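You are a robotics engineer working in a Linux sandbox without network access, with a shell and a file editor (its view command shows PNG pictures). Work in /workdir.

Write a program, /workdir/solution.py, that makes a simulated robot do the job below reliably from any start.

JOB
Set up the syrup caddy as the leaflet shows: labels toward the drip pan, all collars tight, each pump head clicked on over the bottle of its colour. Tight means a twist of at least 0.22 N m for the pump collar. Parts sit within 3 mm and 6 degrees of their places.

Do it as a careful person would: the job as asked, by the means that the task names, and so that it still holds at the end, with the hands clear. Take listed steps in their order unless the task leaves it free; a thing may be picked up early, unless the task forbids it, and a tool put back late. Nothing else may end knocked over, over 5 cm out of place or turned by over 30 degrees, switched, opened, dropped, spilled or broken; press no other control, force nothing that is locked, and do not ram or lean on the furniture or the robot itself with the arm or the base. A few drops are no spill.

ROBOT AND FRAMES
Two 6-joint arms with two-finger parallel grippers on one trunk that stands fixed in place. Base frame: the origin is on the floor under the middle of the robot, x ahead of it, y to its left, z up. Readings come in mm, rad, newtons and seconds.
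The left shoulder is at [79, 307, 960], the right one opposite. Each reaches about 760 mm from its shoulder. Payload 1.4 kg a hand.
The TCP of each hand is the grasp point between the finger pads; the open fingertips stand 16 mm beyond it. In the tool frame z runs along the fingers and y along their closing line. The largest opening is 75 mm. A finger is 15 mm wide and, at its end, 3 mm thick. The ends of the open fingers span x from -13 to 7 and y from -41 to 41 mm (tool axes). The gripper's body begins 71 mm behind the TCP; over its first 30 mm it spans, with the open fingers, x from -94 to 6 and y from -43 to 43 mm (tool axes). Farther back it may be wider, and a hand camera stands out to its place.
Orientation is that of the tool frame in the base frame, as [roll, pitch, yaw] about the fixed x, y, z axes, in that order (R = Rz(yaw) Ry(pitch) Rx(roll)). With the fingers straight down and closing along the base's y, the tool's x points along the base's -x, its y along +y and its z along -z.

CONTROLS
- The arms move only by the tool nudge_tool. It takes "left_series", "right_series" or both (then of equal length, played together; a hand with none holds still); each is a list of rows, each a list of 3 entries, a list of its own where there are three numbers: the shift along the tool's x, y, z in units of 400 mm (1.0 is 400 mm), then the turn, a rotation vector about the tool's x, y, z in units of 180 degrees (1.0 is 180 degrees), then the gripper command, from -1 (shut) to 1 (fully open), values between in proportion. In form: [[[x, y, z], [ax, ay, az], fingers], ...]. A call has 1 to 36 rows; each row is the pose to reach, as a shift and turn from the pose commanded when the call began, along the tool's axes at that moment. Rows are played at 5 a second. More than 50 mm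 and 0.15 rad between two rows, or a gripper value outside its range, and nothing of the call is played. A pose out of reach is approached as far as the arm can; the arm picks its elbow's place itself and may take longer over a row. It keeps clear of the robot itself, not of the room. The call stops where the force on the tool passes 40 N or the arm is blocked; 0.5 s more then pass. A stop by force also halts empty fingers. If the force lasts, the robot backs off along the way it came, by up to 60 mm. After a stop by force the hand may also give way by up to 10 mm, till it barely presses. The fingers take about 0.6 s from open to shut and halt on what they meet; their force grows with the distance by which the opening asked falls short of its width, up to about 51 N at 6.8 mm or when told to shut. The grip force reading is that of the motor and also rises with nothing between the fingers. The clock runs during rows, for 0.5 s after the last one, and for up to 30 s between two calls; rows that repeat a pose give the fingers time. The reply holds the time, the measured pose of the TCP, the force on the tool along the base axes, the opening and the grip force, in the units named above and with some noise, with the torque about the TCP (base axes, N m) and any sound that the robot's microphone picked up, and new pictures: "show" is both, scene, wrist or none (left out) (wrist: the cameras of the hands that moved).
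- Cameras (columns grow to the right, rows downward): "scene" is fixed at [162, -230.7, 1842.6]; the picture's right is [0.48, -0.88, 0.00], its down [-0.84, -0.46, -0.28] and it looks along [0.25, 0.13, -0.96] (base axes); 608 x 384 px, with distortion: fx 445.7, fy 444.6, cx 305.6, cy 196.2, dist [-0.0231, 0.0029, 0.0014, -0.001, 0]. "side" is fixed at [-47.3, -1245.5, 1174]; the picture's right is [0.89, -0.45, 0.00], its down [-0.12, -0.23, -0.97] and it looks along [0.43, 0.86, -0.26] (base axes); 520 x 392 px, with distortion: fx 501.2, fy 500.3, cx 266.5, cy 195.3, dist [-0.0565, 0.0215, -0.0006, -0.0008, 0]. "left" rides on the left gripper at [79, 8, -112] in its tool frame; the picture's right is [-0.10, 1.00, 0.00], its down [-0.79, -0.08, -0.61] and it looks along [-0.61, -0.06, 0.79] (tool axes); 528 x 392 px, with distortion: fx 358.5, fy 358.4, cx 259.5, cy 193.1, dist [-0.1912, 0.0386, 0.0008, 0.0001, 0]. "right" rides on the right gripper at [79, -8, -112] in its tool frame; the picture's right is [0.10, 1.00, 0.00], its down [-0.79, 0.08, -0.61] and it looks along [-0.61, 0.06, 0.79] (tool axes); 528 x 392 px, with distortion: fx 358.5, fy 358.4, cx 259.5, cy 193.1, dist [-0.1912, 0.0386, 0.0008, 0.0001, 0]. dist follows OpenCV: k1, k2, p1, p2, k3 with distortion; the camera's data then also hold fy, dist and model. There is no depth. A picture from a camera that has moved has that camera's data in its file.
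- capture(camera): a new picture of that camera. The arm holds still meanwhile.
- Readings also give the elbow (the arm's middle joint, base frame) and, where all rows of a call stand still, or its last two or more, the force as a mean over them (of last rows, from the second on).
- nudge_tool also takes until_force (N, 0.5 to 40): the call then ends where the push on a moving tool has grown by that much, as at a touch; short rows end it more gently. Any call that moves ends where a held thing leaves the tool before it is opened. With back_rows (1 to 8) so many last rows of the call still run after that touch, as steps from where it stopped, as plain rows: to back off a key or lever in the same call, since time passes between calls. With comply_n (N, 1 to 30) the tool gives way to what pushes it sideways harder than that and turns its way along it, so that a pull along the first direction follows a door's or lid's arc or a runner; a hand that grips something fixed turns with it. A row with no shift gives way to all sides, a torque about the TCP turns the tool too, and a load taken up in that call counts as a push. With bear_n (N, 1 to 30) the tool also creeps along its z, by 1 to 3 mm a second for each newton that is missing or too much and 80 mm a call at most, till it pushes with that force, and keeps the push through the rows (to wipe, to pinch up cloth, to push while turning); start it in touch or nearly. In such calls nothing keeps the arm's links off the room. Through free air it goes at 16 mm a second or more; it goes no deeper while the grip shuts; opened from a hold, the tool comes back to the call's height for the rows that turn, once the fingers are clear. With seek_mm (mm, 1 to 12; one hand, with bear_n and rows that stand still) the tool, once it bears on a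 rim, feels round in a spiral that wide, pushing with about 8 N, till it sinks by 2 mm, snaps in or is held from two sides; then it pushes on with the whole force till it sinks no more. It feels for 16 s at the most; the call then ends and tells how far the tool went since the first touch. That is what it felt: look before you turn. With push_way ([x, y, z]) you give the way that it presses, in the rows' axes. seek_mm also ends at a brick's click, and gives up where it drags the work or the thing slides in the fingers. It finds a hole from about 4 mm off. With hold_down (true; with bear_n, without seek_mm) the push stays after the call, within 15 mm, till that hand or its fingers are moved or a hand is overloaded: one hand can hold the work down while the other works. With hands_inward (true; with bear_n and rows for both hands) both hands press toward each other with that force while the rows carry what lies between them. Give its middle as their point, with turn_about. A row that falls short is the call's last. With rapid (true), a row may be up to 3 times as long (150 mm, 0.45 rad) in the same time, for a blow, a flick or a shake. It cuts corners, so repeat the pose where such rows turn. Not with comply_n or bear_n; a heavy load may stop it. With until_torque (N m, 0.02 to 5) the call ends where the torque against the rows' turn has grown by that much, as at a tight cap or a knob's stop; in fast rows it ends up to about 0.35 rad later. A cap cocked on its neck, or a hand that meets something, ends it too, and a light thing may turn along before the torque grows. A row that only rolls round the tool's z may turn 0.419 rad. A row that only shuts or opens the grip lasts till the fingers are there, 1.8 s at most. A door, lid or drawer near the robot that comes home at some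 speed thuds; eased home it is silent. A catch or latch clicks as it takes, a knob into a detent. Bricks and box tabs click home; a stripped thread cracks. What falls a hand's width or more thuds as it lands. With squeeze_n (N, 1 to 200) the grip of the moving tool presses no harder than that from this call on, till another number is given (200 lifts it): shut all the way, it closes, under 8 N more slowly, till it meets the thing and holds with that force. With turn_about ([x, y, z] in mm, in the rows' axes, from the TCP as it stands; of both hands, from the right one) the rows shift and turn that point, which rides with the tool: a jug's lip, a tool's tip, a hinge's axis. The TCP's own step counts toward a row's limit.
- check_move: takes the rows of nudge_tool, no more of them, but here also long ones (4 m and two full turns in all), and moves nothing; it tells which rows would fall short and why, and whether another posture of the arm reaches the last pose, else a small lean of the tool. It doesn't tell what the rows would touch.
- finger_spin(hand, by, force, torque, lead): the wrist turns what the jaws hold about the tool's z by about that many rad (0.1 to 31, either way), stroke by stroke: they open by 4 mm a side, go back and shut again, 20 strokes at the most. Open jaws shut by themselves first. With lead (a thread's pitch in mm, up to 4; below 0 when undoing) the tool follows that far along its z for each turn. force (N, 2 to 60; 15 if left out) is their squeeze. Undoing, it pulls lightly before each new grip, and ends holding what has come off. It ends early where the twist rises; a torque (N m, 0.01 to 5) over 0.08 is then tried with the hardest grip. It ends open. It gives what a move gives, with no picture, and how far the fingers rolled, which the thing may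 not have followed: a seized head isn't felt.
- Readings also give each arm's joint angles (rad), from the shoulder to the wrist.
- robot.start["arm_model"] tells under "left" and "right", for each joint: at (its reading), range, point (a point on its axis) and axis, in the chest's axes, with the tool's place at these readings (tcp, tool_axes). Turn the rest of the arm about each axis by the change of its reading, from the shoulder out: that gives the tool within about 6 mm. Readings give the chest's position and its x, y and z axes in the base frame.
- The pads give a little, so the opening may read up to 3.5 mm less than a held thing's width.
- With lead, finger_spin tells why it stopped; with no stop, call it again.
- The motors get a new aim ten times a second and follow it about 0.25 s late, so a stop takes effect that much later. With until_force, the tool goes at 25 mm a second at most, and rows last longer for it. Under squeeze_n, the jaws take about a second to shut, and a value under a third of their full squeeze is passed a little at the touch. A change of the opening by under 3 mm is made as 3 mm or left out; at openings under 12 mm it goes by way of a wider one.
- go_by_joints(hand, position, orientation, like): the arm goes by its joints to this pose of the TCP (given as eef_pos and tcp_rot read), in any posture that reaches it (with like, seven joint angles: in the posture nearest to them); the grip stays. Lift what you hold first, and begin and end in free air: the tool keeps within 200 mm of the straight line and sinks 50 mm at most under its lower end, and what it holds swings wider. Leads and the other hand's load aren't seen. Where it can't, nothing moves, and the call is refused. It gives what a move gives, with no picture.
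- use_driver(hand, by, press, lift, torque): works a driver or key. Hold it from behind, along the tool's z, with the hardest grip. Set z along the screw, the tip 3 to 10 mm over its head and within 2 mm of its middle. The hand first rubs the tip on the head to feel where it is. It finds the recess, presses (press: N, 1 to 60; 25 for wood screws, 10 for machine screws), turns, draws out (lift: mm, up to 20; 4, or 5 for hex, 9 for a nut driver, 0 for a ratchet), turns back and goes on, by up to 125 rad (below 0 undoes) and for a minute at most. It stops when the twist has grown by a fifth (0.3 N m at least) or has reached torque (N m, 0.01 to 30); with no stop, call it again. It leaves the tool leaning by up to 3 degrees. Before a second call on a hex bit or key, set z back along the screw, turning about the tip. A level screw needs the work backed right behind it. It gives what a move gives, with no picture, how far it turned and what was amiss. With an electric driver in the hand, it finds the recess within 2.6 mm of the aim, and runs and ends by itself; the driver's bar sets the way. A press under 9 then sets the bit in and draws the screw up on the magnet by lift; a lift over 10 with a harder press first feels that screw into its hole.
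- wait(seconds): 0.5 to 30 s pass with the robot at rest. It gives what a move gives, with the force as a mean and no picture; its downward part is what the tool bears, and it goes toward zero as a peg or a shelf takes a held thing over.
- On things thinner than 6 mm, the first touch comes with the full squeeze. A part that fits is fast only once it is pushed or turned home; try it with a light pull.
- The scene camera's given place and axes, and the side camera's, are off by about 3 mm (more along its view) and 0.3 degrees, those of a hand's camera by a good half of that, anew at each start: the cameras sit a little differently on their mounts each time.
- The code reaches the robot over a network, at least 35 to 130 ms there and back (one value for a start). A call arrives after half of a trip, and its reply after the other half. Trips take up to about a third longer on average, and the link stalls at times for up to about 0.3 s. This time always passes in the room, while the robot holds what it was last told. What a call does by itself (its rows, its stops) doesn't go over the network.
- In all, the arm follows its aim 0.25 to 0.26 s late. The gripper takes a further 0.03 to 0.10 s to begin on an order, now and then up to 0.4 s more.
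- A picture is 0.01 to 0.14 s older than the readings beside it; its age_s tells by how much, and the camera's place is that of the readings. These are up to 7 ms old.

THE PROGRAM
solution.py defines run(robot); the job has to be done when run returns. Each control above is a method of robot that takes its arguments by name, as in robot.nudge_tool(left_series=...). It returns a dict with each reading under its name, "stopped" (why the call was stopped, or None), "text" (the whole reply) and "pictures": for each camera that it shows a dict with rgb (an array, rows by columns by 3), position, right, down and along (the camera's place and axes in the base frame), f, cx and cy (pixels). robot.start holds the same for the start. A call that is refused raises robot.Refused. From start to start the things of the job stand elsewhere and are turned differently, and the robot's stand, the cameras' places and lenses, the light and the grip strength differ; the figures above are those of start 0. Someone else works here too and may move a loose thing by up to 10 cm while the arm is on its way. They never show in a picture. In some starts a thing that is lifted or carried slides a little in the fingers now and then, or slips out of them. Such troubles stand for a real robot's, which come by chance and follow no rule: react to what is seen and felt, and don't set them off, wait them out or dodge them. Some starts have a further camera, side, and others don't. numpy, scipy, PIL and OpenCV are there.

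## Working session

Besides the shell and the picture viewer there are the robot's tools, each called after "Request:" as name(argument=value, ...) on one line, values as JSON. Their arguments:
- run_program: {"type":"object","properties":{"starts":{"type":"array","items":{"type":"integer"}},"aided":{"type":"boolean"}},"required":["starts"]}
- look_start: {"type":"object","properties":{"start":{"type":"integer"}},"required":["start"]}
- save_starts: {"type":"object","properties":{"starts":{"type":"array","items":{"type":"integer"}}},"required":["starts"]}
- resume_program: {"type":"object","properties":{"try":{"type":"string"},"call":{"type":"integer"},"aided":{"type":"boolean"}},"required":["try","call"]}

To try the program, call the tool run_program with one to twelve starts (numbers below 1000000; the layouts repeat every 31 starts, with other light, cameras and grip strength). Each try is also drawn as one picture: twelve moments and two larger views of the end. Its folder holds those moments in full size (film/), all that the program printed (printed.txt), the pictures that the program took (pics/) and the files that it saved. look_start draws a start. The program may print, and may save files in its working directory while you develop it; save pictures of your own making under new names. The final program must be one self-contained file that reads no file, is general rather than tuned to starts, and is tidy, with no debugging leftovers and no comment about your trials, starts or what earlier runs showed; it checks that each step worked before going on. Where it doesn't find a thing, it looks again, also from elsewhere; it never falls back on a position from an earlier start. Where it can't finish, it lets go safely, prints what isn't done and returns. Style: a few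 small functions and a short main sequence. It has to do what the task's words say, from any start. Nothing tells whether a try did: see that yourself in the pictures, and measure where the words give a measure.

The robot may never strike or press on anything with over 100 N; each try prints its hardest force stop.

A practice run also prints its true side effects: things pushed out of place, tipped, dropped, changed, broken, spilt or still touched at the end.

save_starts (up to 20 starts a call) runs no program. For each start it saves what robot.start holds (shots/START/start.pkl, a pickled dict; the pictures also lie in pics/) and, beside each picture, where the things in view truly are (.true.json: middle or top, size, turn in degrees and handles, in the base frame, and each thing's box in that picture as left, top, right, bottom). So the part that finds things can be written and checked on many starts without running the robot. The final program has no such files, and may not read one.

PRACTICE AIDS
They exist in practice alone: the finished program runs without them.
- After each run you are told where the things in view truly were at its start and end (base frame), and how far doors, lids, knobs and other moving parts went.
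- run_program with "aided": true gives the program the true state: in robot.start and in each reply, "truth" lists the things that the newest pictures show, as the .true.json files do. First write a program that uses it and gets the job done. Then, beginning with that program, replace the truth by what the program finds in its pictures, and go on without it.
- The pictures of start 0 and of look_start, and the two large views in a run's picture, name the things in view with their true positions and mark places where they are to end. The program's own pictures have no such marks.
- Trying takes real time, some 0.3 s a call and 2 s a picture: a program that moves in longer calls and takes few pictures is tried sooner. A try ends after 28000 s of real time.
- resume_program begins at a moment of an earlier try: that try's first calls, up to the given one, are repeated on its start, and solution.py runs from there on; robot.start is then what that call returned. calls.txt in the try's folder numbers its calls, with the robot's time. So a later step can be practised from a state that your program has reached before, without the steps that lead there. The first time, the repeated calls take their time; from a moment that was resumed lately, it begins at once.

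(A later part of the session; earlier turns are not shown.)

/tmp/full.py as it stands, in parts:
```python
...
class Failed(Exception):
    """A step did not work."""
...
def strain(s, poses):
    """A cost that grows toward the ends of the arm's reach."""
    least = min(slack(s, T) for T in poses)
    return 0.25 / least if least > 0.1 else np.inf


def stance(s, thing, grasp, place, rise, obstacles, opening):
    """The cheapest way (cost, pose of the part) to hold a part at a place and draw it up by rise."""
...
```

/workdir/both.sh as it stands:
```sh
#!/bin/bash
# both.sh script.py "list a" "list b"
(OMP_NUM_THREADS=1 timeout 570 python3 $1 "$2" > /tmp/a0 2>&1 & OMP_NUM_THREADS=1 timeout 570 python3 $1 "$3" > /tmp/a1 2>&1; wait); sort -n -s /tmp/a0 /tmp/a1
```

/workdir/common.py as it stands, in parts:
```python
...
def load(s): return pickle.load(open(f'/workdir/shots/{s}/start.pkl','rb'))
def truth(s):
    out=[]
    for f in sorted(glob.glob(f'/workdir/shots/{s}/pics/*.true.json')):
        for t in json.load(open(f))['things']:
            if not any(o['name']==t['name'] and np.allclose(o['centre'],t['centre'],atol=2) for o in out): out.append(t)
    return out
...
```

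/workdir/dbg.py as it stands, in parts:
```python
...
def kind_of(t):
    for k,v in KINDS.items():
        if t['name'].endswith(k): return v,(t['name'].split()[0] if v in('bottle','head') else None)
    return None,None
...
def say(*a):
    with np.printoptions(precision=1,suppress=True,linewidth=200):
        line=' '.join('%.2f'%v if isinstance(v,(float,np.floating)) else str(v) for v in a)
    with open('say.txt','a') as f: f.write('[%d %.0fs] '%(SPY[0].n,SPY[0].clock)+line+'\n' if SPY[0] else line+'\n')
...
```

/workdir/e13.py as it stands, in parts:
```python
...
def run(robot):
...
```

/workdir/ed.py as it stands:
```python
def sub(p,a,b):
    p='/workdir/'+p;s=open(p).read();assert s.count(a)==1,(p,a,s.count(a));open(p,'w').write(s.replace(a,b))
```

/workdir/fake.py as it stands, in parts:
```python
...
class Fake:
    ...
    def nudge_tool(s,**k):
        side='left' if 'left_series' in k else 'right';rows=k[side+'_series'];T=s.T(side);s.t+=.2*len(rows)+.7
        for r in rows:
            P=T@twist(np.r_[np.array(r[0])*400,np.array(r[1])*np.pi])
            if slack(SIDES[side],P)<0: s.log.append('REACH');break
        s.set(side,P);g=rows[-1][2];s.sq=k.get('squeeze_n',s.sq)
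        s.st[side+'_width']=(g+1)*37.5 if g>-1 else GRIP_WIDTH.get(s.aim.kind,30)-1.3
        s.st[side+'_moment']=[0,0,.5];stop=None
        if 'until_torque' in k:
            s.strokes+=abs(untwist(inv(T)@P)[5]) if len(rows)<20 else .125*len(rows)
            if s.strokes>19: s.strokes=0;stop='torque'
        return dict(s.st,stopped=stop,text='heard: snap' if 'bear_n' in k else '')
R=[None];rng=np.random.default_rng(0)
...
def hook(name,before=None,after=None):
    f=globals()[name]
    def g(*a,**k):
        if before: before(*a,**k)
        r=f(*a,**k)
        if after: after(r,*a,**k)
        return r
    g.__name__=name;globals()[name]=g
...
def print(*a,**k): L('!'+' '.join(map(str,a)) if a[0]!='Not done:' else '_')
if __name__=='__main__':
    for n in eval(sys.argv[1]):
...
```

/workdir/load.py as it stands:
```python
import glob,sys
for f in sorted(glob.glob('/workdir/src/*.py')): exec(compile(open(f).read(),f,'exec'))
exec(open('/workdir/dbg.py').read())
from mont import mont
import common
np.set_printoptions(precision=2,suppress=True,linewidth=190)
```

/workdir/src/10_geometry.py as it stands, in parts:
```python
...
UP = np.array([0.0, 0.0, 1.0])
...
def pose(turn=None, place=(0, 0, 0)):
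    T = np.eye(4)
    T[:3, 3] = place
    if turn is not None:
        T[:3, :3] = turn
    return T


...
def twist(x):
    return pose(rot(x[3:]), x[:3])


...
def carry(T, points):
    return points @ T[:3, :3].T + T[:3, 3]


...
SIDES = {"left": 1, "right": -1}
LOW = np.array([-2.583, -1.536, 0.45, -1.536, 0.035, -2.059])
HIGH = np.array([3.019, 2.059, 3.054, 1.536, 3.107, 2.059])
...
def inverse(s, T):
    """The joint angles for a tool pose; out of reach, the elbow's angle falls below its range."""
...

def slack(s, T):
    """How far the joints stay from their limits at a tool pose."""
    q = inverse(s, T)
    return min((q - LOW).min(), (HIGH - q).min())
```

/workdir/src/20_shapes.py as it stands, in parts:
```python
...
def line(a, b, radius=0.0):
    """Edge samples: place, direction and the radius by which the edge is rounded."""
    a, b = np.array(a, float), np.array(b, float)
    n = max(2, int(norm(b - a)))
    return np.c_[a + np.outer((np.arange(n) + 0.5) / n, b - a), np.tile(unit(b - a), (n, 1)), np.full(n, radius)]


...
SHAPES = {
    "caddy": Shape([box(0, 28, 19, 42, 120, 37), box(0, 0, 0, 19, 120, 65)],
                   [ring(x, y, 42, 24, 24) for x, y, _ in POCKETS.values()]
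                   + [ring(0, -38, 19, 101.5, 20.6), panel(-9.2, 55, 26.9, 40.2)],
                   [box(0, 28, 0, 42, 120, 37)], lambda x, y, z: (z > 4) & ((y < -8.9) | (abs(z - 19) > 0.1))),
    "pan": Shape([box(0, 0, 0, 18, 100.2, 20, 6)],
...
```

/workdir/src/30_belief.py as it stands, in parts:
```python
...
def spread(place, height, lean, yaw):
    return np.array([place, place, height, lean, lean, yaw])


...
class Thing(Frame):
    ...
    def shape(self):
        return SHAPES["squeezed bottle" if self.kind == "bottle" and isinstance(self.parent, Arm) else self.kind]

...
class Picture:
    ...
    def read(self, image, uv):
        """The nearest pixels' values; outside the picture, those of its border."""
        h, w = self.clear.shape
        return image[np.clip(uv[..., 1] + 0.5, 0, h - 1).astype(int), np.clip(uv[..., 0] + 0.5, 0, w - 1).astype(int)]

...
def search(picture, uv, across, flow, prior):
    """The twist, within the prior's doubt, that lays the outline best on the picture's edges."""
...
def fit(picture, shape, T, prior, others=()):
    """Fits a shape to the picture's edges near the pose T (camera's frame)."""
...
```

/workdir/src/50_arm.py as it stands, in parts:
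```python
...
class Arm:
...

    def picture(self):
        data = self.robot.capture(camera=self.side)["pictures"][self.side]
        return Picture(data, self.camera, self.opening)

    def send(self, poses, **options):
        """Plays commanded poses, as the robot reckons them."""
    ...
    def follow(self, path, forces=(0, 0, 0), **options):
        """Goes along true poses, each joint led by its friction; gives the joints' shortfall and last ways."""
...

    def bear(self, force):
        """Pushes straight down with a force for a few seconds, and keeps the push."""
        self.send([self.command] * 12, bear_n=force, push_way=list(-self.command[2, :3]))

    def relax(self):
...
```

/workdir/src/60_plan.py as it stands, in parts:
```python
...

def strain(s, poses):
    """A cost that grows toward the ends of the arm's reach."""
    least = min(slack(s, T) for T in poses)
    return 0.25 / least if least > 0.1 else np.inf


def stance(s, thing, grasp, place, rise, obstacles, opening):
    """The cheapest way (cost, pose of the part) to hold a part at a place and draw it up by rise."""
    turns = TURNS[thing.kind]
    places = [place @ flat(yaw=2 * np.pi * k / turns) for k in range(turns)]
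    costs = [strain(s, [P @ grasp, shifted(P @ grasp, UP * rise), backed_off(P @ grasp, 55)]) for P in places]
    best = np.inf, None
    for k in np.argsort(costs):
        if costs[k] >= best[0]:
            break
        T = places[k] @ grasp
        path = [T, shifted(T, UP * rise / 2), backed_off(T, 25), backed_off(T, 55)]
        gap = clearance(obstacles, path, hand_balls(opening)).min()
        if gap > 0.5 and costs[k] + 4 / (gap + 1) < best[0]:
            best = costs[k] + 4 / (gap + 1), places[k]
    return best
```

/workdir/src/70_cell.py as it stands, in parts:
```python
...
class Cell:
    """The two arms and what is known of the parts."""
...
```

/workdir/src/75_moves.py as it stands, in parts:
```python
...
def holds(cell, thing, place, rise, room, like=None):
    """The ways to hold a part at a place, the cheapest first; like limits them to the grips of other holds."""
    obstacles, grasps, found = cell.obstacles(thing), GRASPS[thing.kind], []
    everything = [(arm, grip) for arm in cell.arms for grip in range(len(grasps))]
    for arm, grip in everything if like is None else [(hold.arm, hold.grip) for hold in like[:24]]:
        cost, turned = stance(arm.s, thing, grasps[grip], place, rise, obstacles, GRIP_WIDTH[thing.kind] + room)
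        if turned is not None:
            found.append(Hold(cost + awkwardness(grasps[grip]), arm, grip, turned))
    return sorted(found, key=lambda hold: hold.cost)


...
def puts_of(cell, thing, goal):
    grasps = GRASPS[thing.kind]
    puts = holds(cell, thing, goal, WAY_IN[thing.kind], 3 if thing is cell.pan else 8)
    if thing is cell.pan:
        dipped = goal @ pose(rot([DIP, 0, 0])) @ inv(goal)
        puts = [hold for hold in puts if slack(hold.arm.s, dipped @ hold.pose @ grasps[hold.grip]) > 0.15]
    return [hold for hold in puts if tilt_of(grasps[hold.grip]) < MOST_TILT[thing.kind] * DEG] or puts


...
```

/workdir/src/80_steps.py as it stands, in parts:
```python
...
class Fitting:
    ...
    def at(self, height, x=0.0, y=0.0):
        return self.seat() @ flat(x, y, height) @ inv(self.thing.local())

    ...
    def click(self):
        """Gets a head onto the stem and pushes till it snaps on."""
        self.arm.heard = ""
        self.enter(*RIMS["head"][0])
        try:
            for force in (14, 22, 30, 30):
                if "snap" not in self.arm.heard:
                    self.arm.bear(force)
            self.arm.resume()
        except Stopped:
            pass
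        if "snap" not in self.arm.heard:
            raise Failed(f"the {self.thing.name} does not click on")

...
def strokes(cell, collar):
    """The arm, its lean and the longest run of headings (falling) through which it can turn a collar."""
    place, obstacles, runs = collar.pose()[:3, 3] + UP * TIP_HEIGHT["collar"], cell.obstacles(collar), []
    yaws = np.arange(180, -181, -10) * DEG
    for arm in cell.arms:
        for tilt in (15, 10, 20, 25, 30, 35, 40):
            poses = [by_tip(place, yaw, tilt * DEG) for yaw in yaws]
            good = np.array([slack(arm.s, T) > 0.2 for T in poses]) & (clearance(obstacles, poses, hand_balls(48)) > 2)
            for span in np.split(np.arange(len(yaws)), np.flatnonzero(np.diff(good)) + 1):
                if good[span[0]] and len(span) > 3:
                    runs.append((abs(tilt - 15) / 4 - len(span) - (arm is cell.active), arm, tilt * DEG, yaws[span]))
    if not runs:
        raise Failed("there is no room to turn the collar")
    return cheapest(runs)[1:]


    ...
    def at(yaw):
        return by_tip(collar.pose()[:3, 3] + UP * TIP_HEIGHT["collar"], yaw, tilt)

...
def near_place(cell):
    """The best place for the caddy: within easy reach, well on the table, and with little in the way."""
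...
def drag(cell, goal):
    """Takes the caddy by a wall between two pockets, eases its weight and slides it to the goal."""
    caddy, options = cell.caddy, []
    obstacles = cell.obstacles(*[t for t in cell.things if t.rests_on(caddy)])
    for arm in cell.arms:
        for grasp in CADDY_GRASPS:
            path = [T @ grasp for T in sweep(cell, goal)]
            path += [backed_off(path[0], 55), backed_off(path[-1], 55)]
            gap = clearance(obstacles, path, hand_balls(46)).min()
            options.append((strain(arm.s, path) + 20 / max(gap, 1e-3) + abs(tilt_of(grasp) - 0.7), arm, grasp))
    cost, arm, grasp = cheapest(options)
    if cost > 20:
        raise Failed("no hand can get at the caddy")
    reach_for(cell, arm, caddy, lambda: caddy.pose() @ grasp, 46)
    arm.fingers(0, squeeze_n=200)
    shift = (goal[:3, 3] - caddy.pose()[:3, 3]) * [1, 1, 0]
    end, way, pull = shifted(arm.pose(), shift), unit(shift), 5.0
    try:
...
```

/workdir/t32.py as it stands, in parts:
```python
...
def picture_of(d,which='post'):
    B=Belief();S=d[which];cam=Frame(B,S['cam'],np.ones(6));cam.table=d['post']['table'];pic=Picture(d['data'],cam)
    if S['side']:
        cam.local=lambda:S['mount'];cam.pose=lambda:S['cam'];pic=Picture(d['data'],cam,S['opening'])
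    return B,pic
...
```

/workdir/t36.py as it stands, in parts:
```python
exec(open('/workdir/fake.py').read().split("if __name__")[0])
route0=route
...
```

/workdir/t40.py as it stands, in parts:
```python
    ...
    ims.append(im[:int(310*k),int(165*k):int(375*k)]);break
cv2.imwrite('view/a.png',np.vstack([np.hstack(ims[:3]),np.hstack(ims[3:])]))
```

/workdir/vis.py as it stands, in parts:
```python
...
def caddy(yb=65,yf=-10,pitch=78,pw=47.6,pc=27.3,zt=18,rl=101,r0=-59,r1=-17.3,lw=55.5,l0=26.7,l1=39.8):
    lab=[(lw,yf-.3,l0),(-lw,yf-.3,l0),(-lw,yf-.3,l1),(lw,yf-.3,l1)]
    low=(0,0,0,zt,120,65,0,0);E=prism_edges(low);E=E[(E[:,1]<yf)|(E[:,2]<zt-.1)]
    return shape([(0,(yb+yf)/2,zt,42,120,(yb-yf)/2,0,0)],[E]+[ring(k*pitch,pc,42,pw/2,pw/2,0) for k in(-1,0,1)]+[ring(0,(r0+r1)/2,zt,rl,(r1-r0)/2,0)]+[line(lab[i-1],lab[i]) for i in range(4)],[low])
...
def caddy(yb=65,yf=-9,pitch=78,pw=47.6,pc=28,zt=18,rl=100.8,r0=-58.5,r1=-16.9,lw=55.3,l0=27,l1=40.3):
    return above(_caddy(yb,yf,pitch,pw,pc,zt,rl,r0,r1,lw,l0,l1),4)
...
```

```bash
cd /workdir && python3 - <<'E'
from ed import sub
import re
sub('src/10_geometry.py','''def slack(s, T):
    """How far the joints stay from their limits at a tool pose."""
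    q = inverse(s, T)
    return min((q - LOW).min(), (HIGH - q).min())


''','')
sub('src/50_arm.py','''    def picture(self):''','''    def slack(self, T):
        """How far the joints stay from their limits at a true pose."""
        q = inverse(self.s, T) - self.belief.x[self.zero]
        return min((q - LOW).min(), (HIGH - q).min())

    def picture(self):''')
sub('src/50_arm.py','''    def bear(self, force):
        """Pushes straight down with a force for a few seconds, and keeps the push."""
        self.send([self.command] * 12, bear_n=force, push_way=list(-self.command[2, :3]))
''','''    def bear(self, T, force):
        """Raises the push at a pose to a force; leading the joints by most of it keeps it straight down."""
        ramp = np.minimum(force + np.arange(-7, 5), force)
        self.follow([T] * len(ramp), np.outer(ramp, -0.6 * UP), bear_n=force, push_way=list(-self.command[2, :3]))
''')
for f in ('60_plan','70_cell','75_moves','80_steps','90_main'):
    p='/workdir/src/%s.py'%f;s=open(p).read()
    s=s.replace('slack(hold.arm.s, ','hold.arm.slack(').replace('slack(arm.s, ','arm.slack(').replace('slack(s, T)','arm.slack(T)')
    s=s.replace('strain(s, ','strain(arm, ').replace('strain(arm.s, ','strain(arm, ').replace('stance(s, ','stance(arm, ').replace('stance(arm.s, ','stance(arm, ')
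    open(p,'w').write(s)
sub('fake.py',"if slack(SIDES[side],P)<0:","if min((inverse(SIDES[side],P)-LOW).min(),(HIGH-inverse(SIDES[side],P)).min())<0:")
sub('src/80_steps.py','self.arm.bear(force)','self.arm.bear(self.at(0), force)')
E
grep -n "slack" src/*.py | cut -c1-150; ./both.sh fake.py "range(0,31,2)" "range(1,31,2)" | cut -c1-330
```

```text
src/50_arm.py:69:    def slack(self, T):
src/60_plan.py:83:    least = min(arm.slack(T) for T in poses)
src/70_cell.py:111:        if min(arm.slack(T) for T in path[::2]) < min(0.06, arm.slack(start) - 0.01):
src/75_moves.py:35:        puts = [hold for hold in puts if hold.arm.slack(dipped @ hold.pose @ grasps[hold.grip]) > 0.15]
src/80_steps.py:253:            good = np.array([arm.slack(T) > 0.2 for T in poses]) & (clearance(obstacles, poses, hand_balls(48)) > 2)
0 914s 92p cpu12 pa:r10 co:r25 v DRAG[-45 -40] over5 bo:r25 o bo:l25 v bo:r15 bo:l35 v bo:r20 pu:r30 pu:r30 pu:r35 co:r20 co:r20 co:r30 Tr15/170 Tr10/210 Tr10/210 he:l15 v he:r15 he:r15 he:r15
1 977s 97p cpu15 pa:r10 v DRAG[-90  20] over2 pa:r30 bo:r35 o o bo:l35 bo:l35 pu:r25 pu:r30 pu:r35 co:r30 co:l20 v co:r20 co:r20 Tr15/200 Tr15/199 Tr15/200 he:l15 v he:r15 he:l15 v he:r15 he:l10 v he:r15
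2 973s 96p cpu15 pa:r15 DRAG[-90 -20] over9 bo:l35 bo:l20 v bo:r20 o bo:l15 v bo:r20 pu:r25 pu:r25 pu:r25 co:l30 co:r20 co:r20 Tr15/160 Tr15/199 Tr15/200 he:l15 v he:r15 he:l30 v he:r15 he:l15 v he:r15
3 934s 91p cpu16 pa:r20 co:l10 v DRAG[-120  -20] over1 bo:l20 bo:l20 bo:l20 v bo:r25 pu:r30 pu:r30 pu:r35 co:l15 co:l25 co:l30 Tl15/210 Tr15/169 Tr10/210 he:l15 he:l35(6) v he:r15 he:l35 v he:r15
4 914s 89p cpu13 pa:r10 DRAG[-60 -40] over6 o bo:l35 bo:l25 v bo:r20 o bo:l25 v bo:r20 pu:r25 pu:r25 pu:r25 co:l30 co:r25 co:r15 Tr15/160 Tr15/199 Tr15/200 he:r15 he:r15 he:l15 v he:r15
5 988s 100p cpu16 pa:r20 co:r10 v DRAG[-165  -20] over0 bo:l30 o bo:l20 v bo:r20 bo:l20 v bo:r20 pu:r25 pu:r25 pu:r25 co:l20 co:r25 co:r15 Tr10/210 Tr15/200 Tr15/199 he:l15 v he:r15 he:l15 v he:r15 he:l15 v he:r15
6 898s 88p cpu11 pa:r15 DRAG[-75   0] over0 bo:r30 o bo:l15 v bo:r20 bo:r15 pu:r25 pu:r25 pu:r25 co:l30 co:l10 v co:r25 co:r15 Tr15/180 Tr15/199 Tr15/200 he:r15 he:r15 he:l10 v he:r15
7 1201s 163p cpu55 pa:r20 co:l10 v co:l20 v DRAG[-135    0] over0 bo:l25 bo:l30 bo:l10 v bo:r25 pu:r30 pu:r25 pu:r25 co:l20 co:l25 co:l30 Tl10/210 Tr10/190 Tr15/200 he:l10 v he:l15 he:l10(32) v he:l10(32) v he:l10(32) v he:l10(32) v !put_head: no good grip was found for the red head he:l10(32) v he:l10(32) v he:l10(32) v he:l10(
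8 852s 82p cpu10 pa:r10 DRAG[-30   0] over0 o o o bo:r30 bo:r35 bo:r15 pu:r25 pu:r25 pu:r30 co:r20 co:r20 co:r20 Tr10/210 Tr15/200 Tr15/200 he:l15 v he:r15 he:r15 he:r15
9 967s 95p cpu14 pa:r10 DRAG[-30 -20] over0 bo:l35 bo:l20 v bo:r15 bo:l25 v bo:r15 pu:r25 pu:r25 pu:r25 co:r25 co:r30 co:l10 v co:r15 Tr15/170 Tr15/199 Tr15/200 he:l15 v he:r15 he:r15 he:l10 v he:r15
10 944s 94p cpu14 pa:l20 DRAG[-135  -40] over2 o o bo:l15 bo:l20 o bo:l30 v bo:l30 pu:r35 pu:r30 pu:r35 co:l20 co:l20 co:l30 Tl10/210 Tr15/169 Tr15/200 he:l15 v he:l15 he:r25 v he:r15 he:l30 v he:r15
11 1010s 100p cpu18 pa:l40 v he:l15 v DRAG[-180  -40] over26 pa:l20 o bo:l25 bo:l35 bo:l20 v bo:r35 pu:r30 pu:r25 pu:r30 co:l25 co:l25(6) v co:r20 co:r20 Tr20/150 Tr10/210 Tr15/199 he:l25 he:l10 v he:r15 he:l20 v he:r15
12 975s 96p cpu15 pa:r15 he:l15 v DRAG[-120  -40] over5 o bo:l25 bo:l15 v bo:l35 bo:l25 v bo:r35 pu:r25 pu:r25 pu:r30 co:l25 co:r20 co:r20 Tr15/169 Tr15/199 Tr15/200 he:l10 v he:r15 he:r15 he:l15 v he:r15
13 963s 96p cpu13 DRAG[-45 -20] over12 pa:r15 DRAG[-15   0] over0 bo:r30 bo:l25 v bo:r20 o bo:r35 pu:r25 pu:r25 pu:r30 co:r30 co:l10 v co:r20 co:l30 Tr15/200 Tr15/199 Tr15/170 he:r15 he:l30 v he:r15 he:l15 v he:r15
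14 1090s 111p cpu19 pa:l25 v co:l10 v DRAG[-150    0] over0 pa:l25 bo:l50 v bo:l20 bo:l20 v bo:r30 bo:l20 v bo:r30 pu:r25 pu:r25 pu:r30 co:r20 co:l15 v co:r20 co:r25 Tr15/169 Tr15/199 Tr15/200 he:l5 v he:r15 he:l25 v he:r15 he:l10 v he:r15
15 1061s 111p cpu21 pa:r20 v DRAG[-135  -40] over0 pa:r15 bo:l50 v bo:r20 bo:l20 v bo:r20 bo:l25 v bo:r15 pu:r25 pu:r25 pu:r30 co:l10 v co:r20 co:l15 v co:r20 co:l10 v co:r20 Tr15/190 Tr10/210 Tr10/210 he:r15 he:l15 v he:r15 he:l30 v he:r15
16 886s 84p cpu11 pa:r10 DRAG[-60  20] over3 bo:r35 o bo:l20 v bo:r20 bo:r20 pu:r30 pu:r30 pu:r35 co:r30 co:r20 co:r30 Tr15/170 Tr10/190 Tr15/170 he:l35 v he:r15 he:r15 he:r15
17 889s 87p cpu12 pa:r15 DRAG[-90   0] over0 bo:l35 bo:l25 v bo:r20 bo:l20 v bo:r20 pu:r25 pu:r25 pu:r30 co:l30 co:l10 v co:r20 co:r30 Tr10/210 Tr15/199 Tr15/200 he:r15 he:r15 he:r15
18 954s 92p cpu15 pa:r15 he:l15 v DRAG[-150    0] over0 bo:l25 o bo:l30 bo:l20 v bo:r25 pu:r25 pu:r25 pu:r25 co:l20 co:l30 co:r30 Tr10/190 Tr15/200 Tr15/199 he:r15 he:l15 v he:r15 he:l10 v he:r15
19 941s 91p cpu11 pa:r15 DRAG[-105  -40] over2 bo:l30 bo:l30 v bo:r25 bo:r25 pu:r25 pu:r25 pu:r30 co:l30 co:r20 co:l25 v co:r20 Tr15/170 Tr15/199 Tr15/200 he:l15 v he:r15 he:r15 he:l20 v he:r15
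20 25s 4p cpu7 !put_pan: there is no room for the pan !put_pan: there is no room for the pan !put_pan: there is no room for the pan !put_pan: there is no room for the pan !put_pan: there is no room for the pan _ _ _ _ _ _ _ _ _ _ _ _ _ _ _ _ _
21 1005s 100p cpu16 pa:r15 v DRAG[-75 -60] over3 pa:r15 bo:l25 v bo:r10 bo:l20 v bo:r15 o bo:l30 pu:r25 pu:r25 pu:r30 co:r30 co:r20 co:l30 Tr15/200 Tr15/199 Tr15/160 he:l40 v he:r15 he:l30 v he:r15 he:l15 v he:r15
22 968s 92p cpu18 pa:r20 he:l15 v DRAG[-120   20] over28 bo:l20 o bo:l25 bo:l20 v bo:r35 pu:r35 pu:r30 pu:r25 co:l20 co:l30 co:r20 Tl15/130 Tr15/140 Tr15/199 he:l30 he:l15(7) v he:r15 he:l10(6) v he:r15
23 913s 91p cpu14 pa:r15 DRAG[-120    0] over0 bo:r25 bo:l20 v bo:r25 bo:l20 v bo:r25 pu:r25 pu:r25 pu:r25 co:r20 co:r15 co:r15 Tr10/210 Tr15/199 Tr15/200 he:l10 v he:r15 he:r15 he:l10 v he:r15
24 940s 93p cpu15 pa:r10 DRAG[-15   0] over0 o bo:l15 v bo:r30 o bo:l15 v bo:r30 bo:r25 pu:r25 pu:r25 pu:r25 co:r20 co:r20 co:r20 Tr15/170 Tr15/200 Tr15/200 he:l15 v he:r15 he:r10 v he:r15 he:r15
25 978s 96p cpu14 pa:r20 DRAG[-150    0] over0 bo:r35 bo:l35 v bo:r25 o bo:l35 v bo:r20 pu:r25 pu:r25 pu:r25 co:r25 co:r30 co:l20 v co:r20 Tr15/180 Tr15/200 Tr15/200 he:l10 v he:r15 he:l15 v he:r15 he:r15
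26 1015s 105p cpu17 pa:r30 he:r15 v co:l10 v co:l10 v DRAG[-105  -80] over41 o bo:l35 v o bo:l0 o bo:l20 v bo:l30 bo:l20 v bo:l35 pu:r40 pu:r30 pu:r30 co:l20 co:l25 co:r20 Tl20/140 Tr20/130 Tr10/210 he:l25 he:r30 he:l30 v he:r15
27 988s 100p cpu17 pa:r15 DRAG[-60 -40] over0 bo:l25 o bo:l15 v bo:l35 bo:l30 v bo:r20 pu:r25 pu:r25 pu:r25 co:l25 co:l15 v co:r20 co:l15 v co:r20 Tr15/169 Tr15/199 Tr15/200 he:r15 he:l15 v he:r15 he:l15 v he:r15
28 957s 97p cpu15 pa:r10 DRAG[-30   0] over0 bo:r20 o o bo:l25 v bo:r20 bo:l25 v bo:r15 pu:r25 pu:r25 pu:r25 co:r25 co:r20 co:r30 Tr10/210 Tr15/199 Tr15/200 he:l15 v he:r15 he:l40 v he:r15 he:l10 v he:r15
29 433s 92p cpu31 pa:l10 v DRAG[-75 -40] over0 pa:l5(32) v pa:l10(32) v pa:l15(32) v pa:l15(32) v !put_pan: no good grip was found for the pan pa:l15(32) v pa:l15(32) v pa:l15(32) v pa:l15(32) v !put_pan: no good grip was found for the pan pa:l15(32) v pa:l15(32) v pa:l15(32) v pa:l15(32) v !put_pan: no good grip was found for t
30 901s 86p cpu11 pa:r10 DRAG[-15   0] over0 o bo:r20 o bo:l35 v bo:r15 o bo:r15 pu:r25 pu:r30 pu:r35 co:r15 co:r20 co:r20 Tr15/200 Tr15/200 Tr15/170 he:r15 he:l30 v he:r15 he:r15
```

```bash
cd /workdir && cat > t47.py <<'E'
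"""plan view of the fake run at the first costly pick / failure"""
import sys;src=open('/workdir/fake.py').read().split("if __name__")[0];exec(src)
C=[None];_i=Cell.__init__
def init(c,r): _i(c,r);C[0]=c
Cell.__init__=init
def plan(c,title,extra=()):
    im=np.full((560,1150,3),255,np.uint8);P=lambda p:(int(575-p[1]),int(760-p[0]))
    for x in (c.low[0],c.high[0]): cv2.line(im,P((x,-575)),P((x,575)),(0,0,0))
    for y in c.sides: cv2.line(im,P((200,y)),P((760,y)),(200,200,200))
    for s in (1,-1):
        for r in (465,560): cv2.circle(im,P((60,300*s)),r,(220,200,200))
    for t in c.things:
        col={'red':(0,0,255),'blue':(255,0,0),'yellow':(0,200,220)}.get(t.colour,(90,90,90))
        for h in t.shape.hulls: cv2.polylines(im,[cv2.convexHull(np.array([P(p) for p in carry(t.pose(),h)]))],True,col)
    for t in common.truth(R[0].n):
        if kind_of(t)[0] is None and 'centre' in t: cv2.circle(im,P(t['centre']),5,(0,160,0),-1)
    for T in extra:
        for h in c.caddy.shape.hulls: cv2.polylines(im,[cv2.convexHull(np.array([P(p) for p in carry(T,h)]))],True,(0,200,0))
    cv2.putText(im,title,(5,20),0,.7,(0,0,0));return cv2.resize(im,None,fx=.7,fy=.7,interpolation=cv2.INTER_AREA)
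class Stop(BaseException): pass
def bad(c,t,m):
    if m.cost>25: raise Stop
hook('pick',bad);_a=Failed.__init__
def fi(e,*a): raise Stop
Failed.__init__=fi
if __name__=='__main__':
  ims=[]
  for n in eval(sys.argv[1]):
    R[0]=Fake(n);R[0].n=n
    try: run(R[0])
    except Stop: pass
    ims.append(plan(C[0],str(n),[near_place(C[0])]))
  cv2.imwrite('view/a.png',np.vstack([np.hstack(ims[i:i+2]) for i in range(0,len(ims),2)]))
E
python3 t47.py "[7,20,29,26]"
```

```text
(no output)
```

View /workdir/view/a.png

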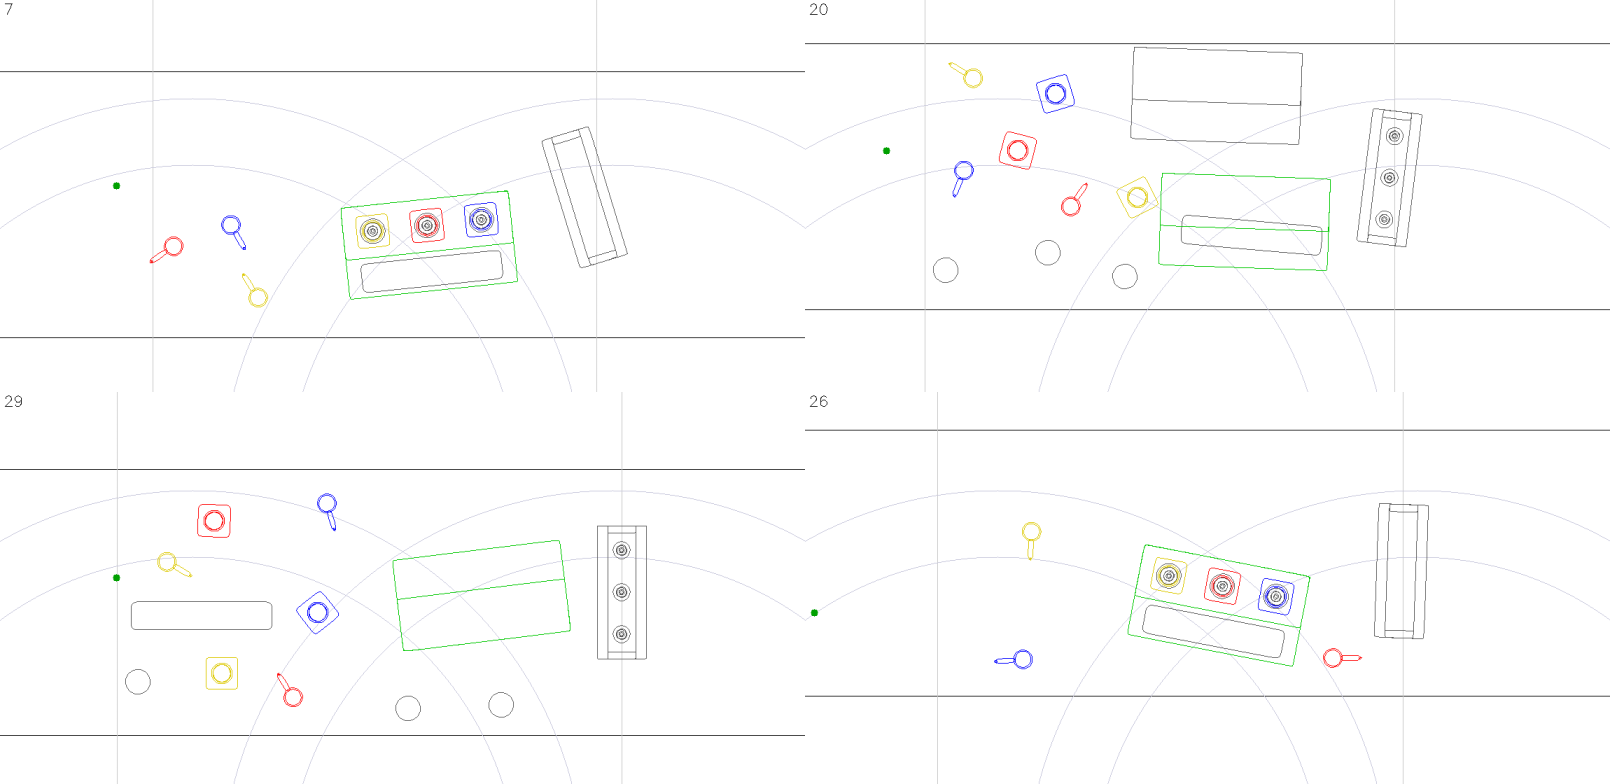

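```bash
cd /workdir && python3 - <<'E'
import common,cv2,numpy as np
ims=[np.ascontiguousarray(common.load(n)['pictures']['scene']['rgb'][...,::-1]) for n in (1,7,20,29)]
cv2.imwrite('view/a.png',np.vstack([np.hstack(ims[:2]),np.hstack(ims[2:])]))
for n in range(31):
    t=[x for x in common.truth(n) if 'box' in x['name']]
    print(n,[(x['name'][18:],x.get('centre'),x.get('size')) for x in t][:1] if n<3 else [x.get('centre')[:2] for x in t][:2],end='; ')
E
```

```text
0 [('right back ear', [385.0, 476.0, 741.0], None)]; 1 [('lid flap', [545.0, 359.0, 741.0], None)]; 2 [('right lid wing', [394.0, 462.0, 741.0], None)]; 3 [[495.0, 509.0]]; 4 [[344.0, 462.0], [335.0, 576.0]]; 5 [[495.0, 409.0]]; 6 [[344.0, 462.0], [335.0, 576.0]]; 7 [[495.0, 409.0]]; 8 [[445.0, 259.0]]; 9 [[445.0, 359.0]]; 10 [[395.0, 612.0], [495.0, 509.0]]; 11 [[444.0, 512.0]]; 12 [[495.0, 409.0]]; 13 [[394.0, 462.0], [385.0, 576.0]]; 14 [[444.0, 462.0], [435.0, 576.0]]; 15 [[444.0, 462.0], [435.0, 576.0]]; 16 [[385.0, 476.0], [394.0, 362.0]]; 17 [[495.0, 359.0]]; 18 [[495.0, 409.0]]; 19 [[394.0, 462.0], [385.0, 576.0]]; 20 [[545.0, 459.0]]; 21 [[394.0, 512.0]]; 22 [[445.0, 562.0]]; 23 [[495.0, 309.0]]; 24 [[344.0, 362.0], [335.0, 476.0]]; 25 [[444.0, 412.0]]; 26 [[445.0, 562.0]]; 27 [[495.0, 409.0]]; 28 [[294.0, 462.0]]; 29 [[495.0, 409.0]]; 30 [[335.0, 376.0], [335.0, 492.0]]; 
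```

View /workdir/view/a.png

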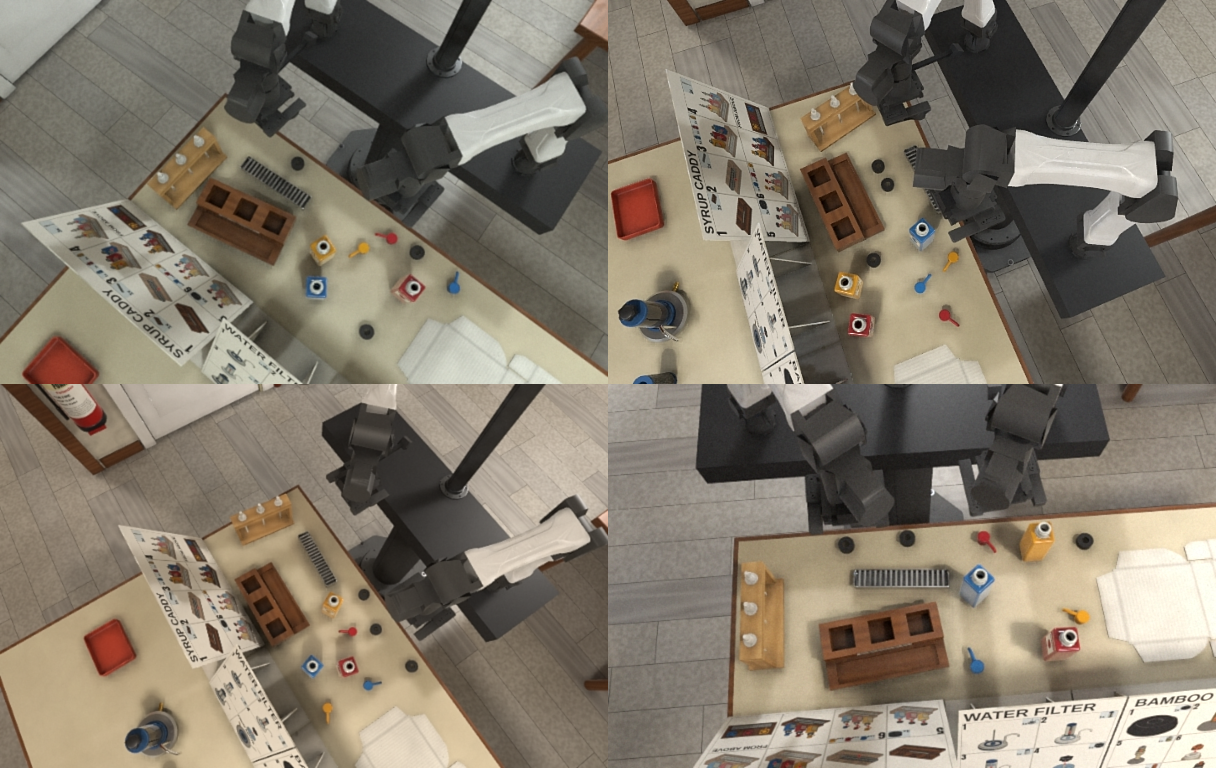

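```bash
cd /workdir && python3 - <<'E'
import re,glob,collections,numpy as np
Q=collections.defaultdict(list)
for f in sorted(glob.glob('runs/019_start*/say.txt')):
    L=open(f).read().split('\n');on=False;out=[]
    for l in L:
        if '== put_pan' in l: on=True
        if '== bring_near' in l: on=False
        m=re.search(r'look (.*?) q=(-?[\d.]+)',l)
        if m: Q[m.group(1).split()[-1]].append(float(m.group(2)))
        if on:
            m=re.search(r'look pan q.*e-t\[(.*?)\].*rel',l)
            if m: out.append('e-t['+' '.join(m.group(1).split())+']')
            m=re.search(r' f \[.*?\] \[(.*?)\]',l) or re.search(r' h \[(.*?)\]',l)
            if m: v=m.group(1).split();out.append('(%s %s %s)'%tuple(v[:3]))
    print(f[9:-8],*out)
for k,v in Q.items(): print(k,len(v),np.sort(v)[:8])
E
```

```text
start0 e-t[1.5 -2.3 -3.2] (-0.2 0. 2.6) (-7.8 -1.6 2.4) (-2.9 -1.7 1.4) (-3.7 2.3 0.6) (-4.6 4. -3.3) (-3.7 0.7 -2.5)
start1 e-t[0. 4.1 -2.4] (0.2 -1.7 10.) (10.2 -2.2 6.7) (-7.7 -1.4 6.8) (-0.7 -20.6 5.2) (-0.5 -21.8 4.9) (-0.4 -14.4 3.6) (3.3 -8.5 3.6) (0.5 -9.4 3.1) (2.9 -10. 3.6) (0.1 -5.8 2.6) e-t[-0.1 4. -2.4] (-0.2 6.9 2.) (3.4 6.2 2.) (-1.9 5.9 2.) (0.3 -0.7 1.2) (0.4 -0.9 -2.) (0.7 1.3 -2.6)
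start10 e-t[0.7 2.4 -2.] (-1.5 0.8 2.5) (1.8 0.7 0.9) (-2.1 0.9 0.6) (-1. -1.3 0.8) (-0.6 -2.6 -2.3) (-0.2 -0.5 -2.)
start12 e-t[-1.4 2.3 -2.1] (-2. 0.1 3.8) (-7. -1.2 4.) (2. -0.7 2.5) (0.3 1.7 1.9) (0.1 2.8 -2.7) (0. -0.7 -2.4)
start13 e-t[-7.3 -1.4 -0.9] (-1.9 5. 5.5) (2.7 5.9 4.6) (-2.9 4.8 2.9) (-0.4 -0.9 3.5) (-1.4 -0.7 -0.9) (-0.8 0.6 -1.7)
start2 e-t[7.1 6.4 2.1] (-0.9 1.2 4.1) (-2.1 0.9 3.6) (2. 0.1 3.9) (0.3 3. 3.3) (1.1 3.1 1.9) (0.4 -0.7 2.) (-0.7 -1.7 2.) (0. -0.1 1.3)
start3 e-t[2. 5. -0.1] (-1.4 -0.8 6.6) (-3.5 -1.2 5.9) (2.3 -1.1 4.4) (-0.5 3. 2.1) (0.2 3.7 -0.3) (0.1 -0. -0.3)
start4 e-t[8.1 2.4 -3.1] (-2.8 0.6 2.6) (-6.7 -1.5 2.8) (2.9 0.5 2.) (0.4 1.7 -0.3) (0.6 2.8 -3.3) (1. -0.6 -3.3)
start5 e-t[-1.4 -0. -1.9] (-1.3 0.1 2.3) (-2.9 -0.5 2.) (1.5 0.4 1.6) (0.1 1.9 1.5) (-0.5 3.3 -2.4) (-0.6 0.7 -1.9)
start6 e-t[-0.3 -8.2 -3.7] (-1.3 0.8 2.3) (-6.9 -0.4 3.4) (12.9 -0.8 2.6) (4.8 4.3 -0.7) (3.9 3.3 0.) (1.6 1.7 -0.)
start8 e-t[-2.9 0.9 -2.3] (-0.2 -0.1 3.1) (-3.2 -0.6 3.5) (1.1 -0.1 2.) (-0.2 3. 1.6) (-0.8 3.8 -3.2) (-0.7 0.8 -3.1)
start9 e-t[4.4 -7.6 -0.6] (-2. 0.2 5.2) (-3. -0.2 5.2) (1.5 -0.8 3.8) (0.5 1.3 3.1) (0.2 2.2 -0.8) (0.3 -0.9 -0.8)
pan 53 [0.69 0.7  0.74 0.76 0.77 0.77 0.78 0.78]
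collar 337 [0.53 0.55 0.55 0.56 0.57 0.58 0.58 0.59]
caddy 55 [0.6  0.62 0.62 0.63 0.63 0.71 0.76 0.76]
bottle 243 [0.31 0.38 0.4  0.42 0.45 0.47 0.47 0.47]
pump 180 [0.43 0.43 0.43 0.43 0.43 0.44 0.45 0.45]
head 241 [0.   0.01 0.1  0.61 0.61 0.62 0.66 0.66]
```

```bash
cd /workdir && cat > t48.py <<'E'
"""pan fits against truth, relative to the caddy's fit (caddy axes)"""
exec(open('/workdir/t32.py').read().split("class C")[0])
ims=[]
for run_ in sorted(glob.glob('runs/%s_start*'%sys.argv[1])):
    out=[]
    for f in sorted(glob.glob(run_+'/o/*.pkl'))[:22]:
        d=pickle.load(open(f,'rb'));S=d['pre']
        if not S['side']: continue
        T={t[0]:t for t in S['things']};tr={kind_of(x)[0]:x for x in d['truth'] if 'size' in x}
        P={t[0]:t for t in d['post']['things']}
        if any(k not in T or k not in tr or P[k][4] is None for k in('pan','caddy')): continue
        pic=picture_of(d)[1];back=inv(S['cam']);e={};q=[]
        for k in('pan','caddy'):
            oth=[(SHAPES[u[0]],back@u[2]) for u in S['things'] if u[0]!=k]
            pr=T[k][5]+np.diag(spread(.3,.3,.003,.003)**2)+(np.diag(np.square([3,1,1.5,.01,.015,.01])) if k=='pan' else 0)
            r=fit(pic,SHAPES[k],back@T[k][2],pr,oth);W=T[k][2]@twist(r.twist);q.append(r.agreement)
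            e[k]=carry(W,SHAPES[k].middle)-tr[k]['centre']
            if k=='pan': A=W[:3,:3]
        if len(out)<6: out.append('%s%s%s'%(f[-6:-4],'H' if T['pan'][3] else 'S' if tr['pan']['centre'][2]>755 else 'T',(A.T@(e['pan']-e['caddy'])).round(1)))
    print(run_[9:],*out)
E
python3 t48.py 019 | sed 's/  */ /g'
```

```text
start0 05T[6.8 1.2 1.6] 25H[-0. 0.3 -1. ] 40S[-0.1 0.2 -0.4] 43S[-0.5 1. 0.1] 45S[-0.2 0.7 -0.4] 61S[-0.2 0. -0.8]
start1 05T[-18.1 -0.1 -1.3] 12T[ 1. -0.6 -0.7] 15T[ 0.4 0.2 -0.8] 17T[ 1.1 0.3 -0.8] 60H[ 1.4 0.3 -2.7] 77H[ 1.5 0.5 -2.5]
start10 05T[ 5.4 4.2 -3.1] 16T[-2.2 0.9 -0.7] 18T[-1.7 0.8 -0.4] 24H[ 0.4 -0.3 -0.6] 39S[-0.4 -0.7 -0.3] 41S[-0.9 -0.8 -0.8]
start12 05T[5.2 1.4 4.7] 15T[-2.6 -6.1 1.7] 23H[ 0.2 0.4 -0.8] 38S[-0.3 0.2 -0.5] 42S[-0.3 -0.4 -0.6] 44S[-0.5 -0.2 -0.7]Traceback (most recent call last):
  File "/workdir/t48.py", line 16, in <module>
    r=fit(pic,SHAPES[k],back@T[k][2],pr,oth);W=T[k][2]@twist(r.twist);q.append(r.agreement)
                                                             ^^^^^^^
AttributeError: 'NoneType' object has no attribute 'twist'
```

```bash
cd /workdir && sed -i 's/r=fit(pic,SHAPES\[k\],back@T\[k\]\[2\],pr,oth);/r=fit(pic,SHAPES[k],back@T[k][2],pr,oth) or Fit(np.zeros(6),0,0,0,0);/; s/\[:22\]:/[2:22]:/' t48.py && python3 t48.py 019 | sed 's/  */ /g' | tail -9
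```

```text
start12 15T[-2.6 -6.1 1.7] 23H[ 0.2 0.4 -0.8] 38S[-0.3 0.2 -0.5] 42S[-0.3 -0.4 -0.6] 44S[-0.5 -0.2 -0.7] 61S[-0.1 -0.2 -1.3]
start13 15T[ 1. 1.9 -0.9] 17T[ 0.5 1.8 -0.5] 24H[-0.2 -1.2 -1. ] 39S[ 0.7 -0.9 -1.4] 41S[-0.3 0.5 -0.3] 43S[-1. -1.2 -1. ]
start2 15T[-2.2 -0.3 -0.9] 17T[ 0.4 0.4 -0.6] 25H[-1.4 1.8 2.3] 40S[-0.6 -0.5 0.1] 44S[1.9 1.6 0.8] 46S[ 1.9 1.2 -0.1]
start3 15T[-2.2 -0.6 0.8] 17T[-2.2 0.1 -0.8] 23H[-0.5 2.4 -0.3] 37S[-0.6 1.1 -0.8] 57S[-1.2 1.2 -0.4] 59S[-0.9 0.8 -0.7]
start4 15T[-0.1 -0.5 -0.7] 17T[-0.2 1. -0.9] 23H[ 0.2 -0.4 0.2] 37S[ 0.1 0.2 -1.1] 39S[ 0.5 -0.1 -1.4] 41S[-0.3 1.3 -0.5]
start5 10T[7. 0.7 3.4] 12T[-0.2 0.3 -0.8] 15T[ 1.1 -0.2 -0.3] 17T[ 1.7 -0.1 -0.5] 25H[ 0.7 1.7 -0.8] 40S[ 0.6 0.7 -1.1]
start6 10T[-0.2 -0.9 -3.4] 12T[ 1.7 0.4 -0.2] 14T[1.1 0.1 0.9] 17T[ 3.7 -0. -1.7] 19T[ 0.8 0.2 -1.6] 25H[-0.3 1.1 -0.7]
start8 07T[-3.1 -0.4 8. ] 12T[ 0.7 0.1 -1.2] 15T[ 0.4 -0.2 -0.2] 17T[-0.8 -0.3 -1.8] 23H[-0.7 0.1 0.2] 38S[ 0.6 0.2 -1. ]
start9 15T[ 0.7 1.2 -1.4] 17T[ 1.9 1.5 -1. ] 23H[-0. 1.1 -0.8] 36S[ 0.9 0.7 -1. ] 38S[ 1.3 0.9 -0.7] 40S[ 1.4 1.2 -0.7]
```

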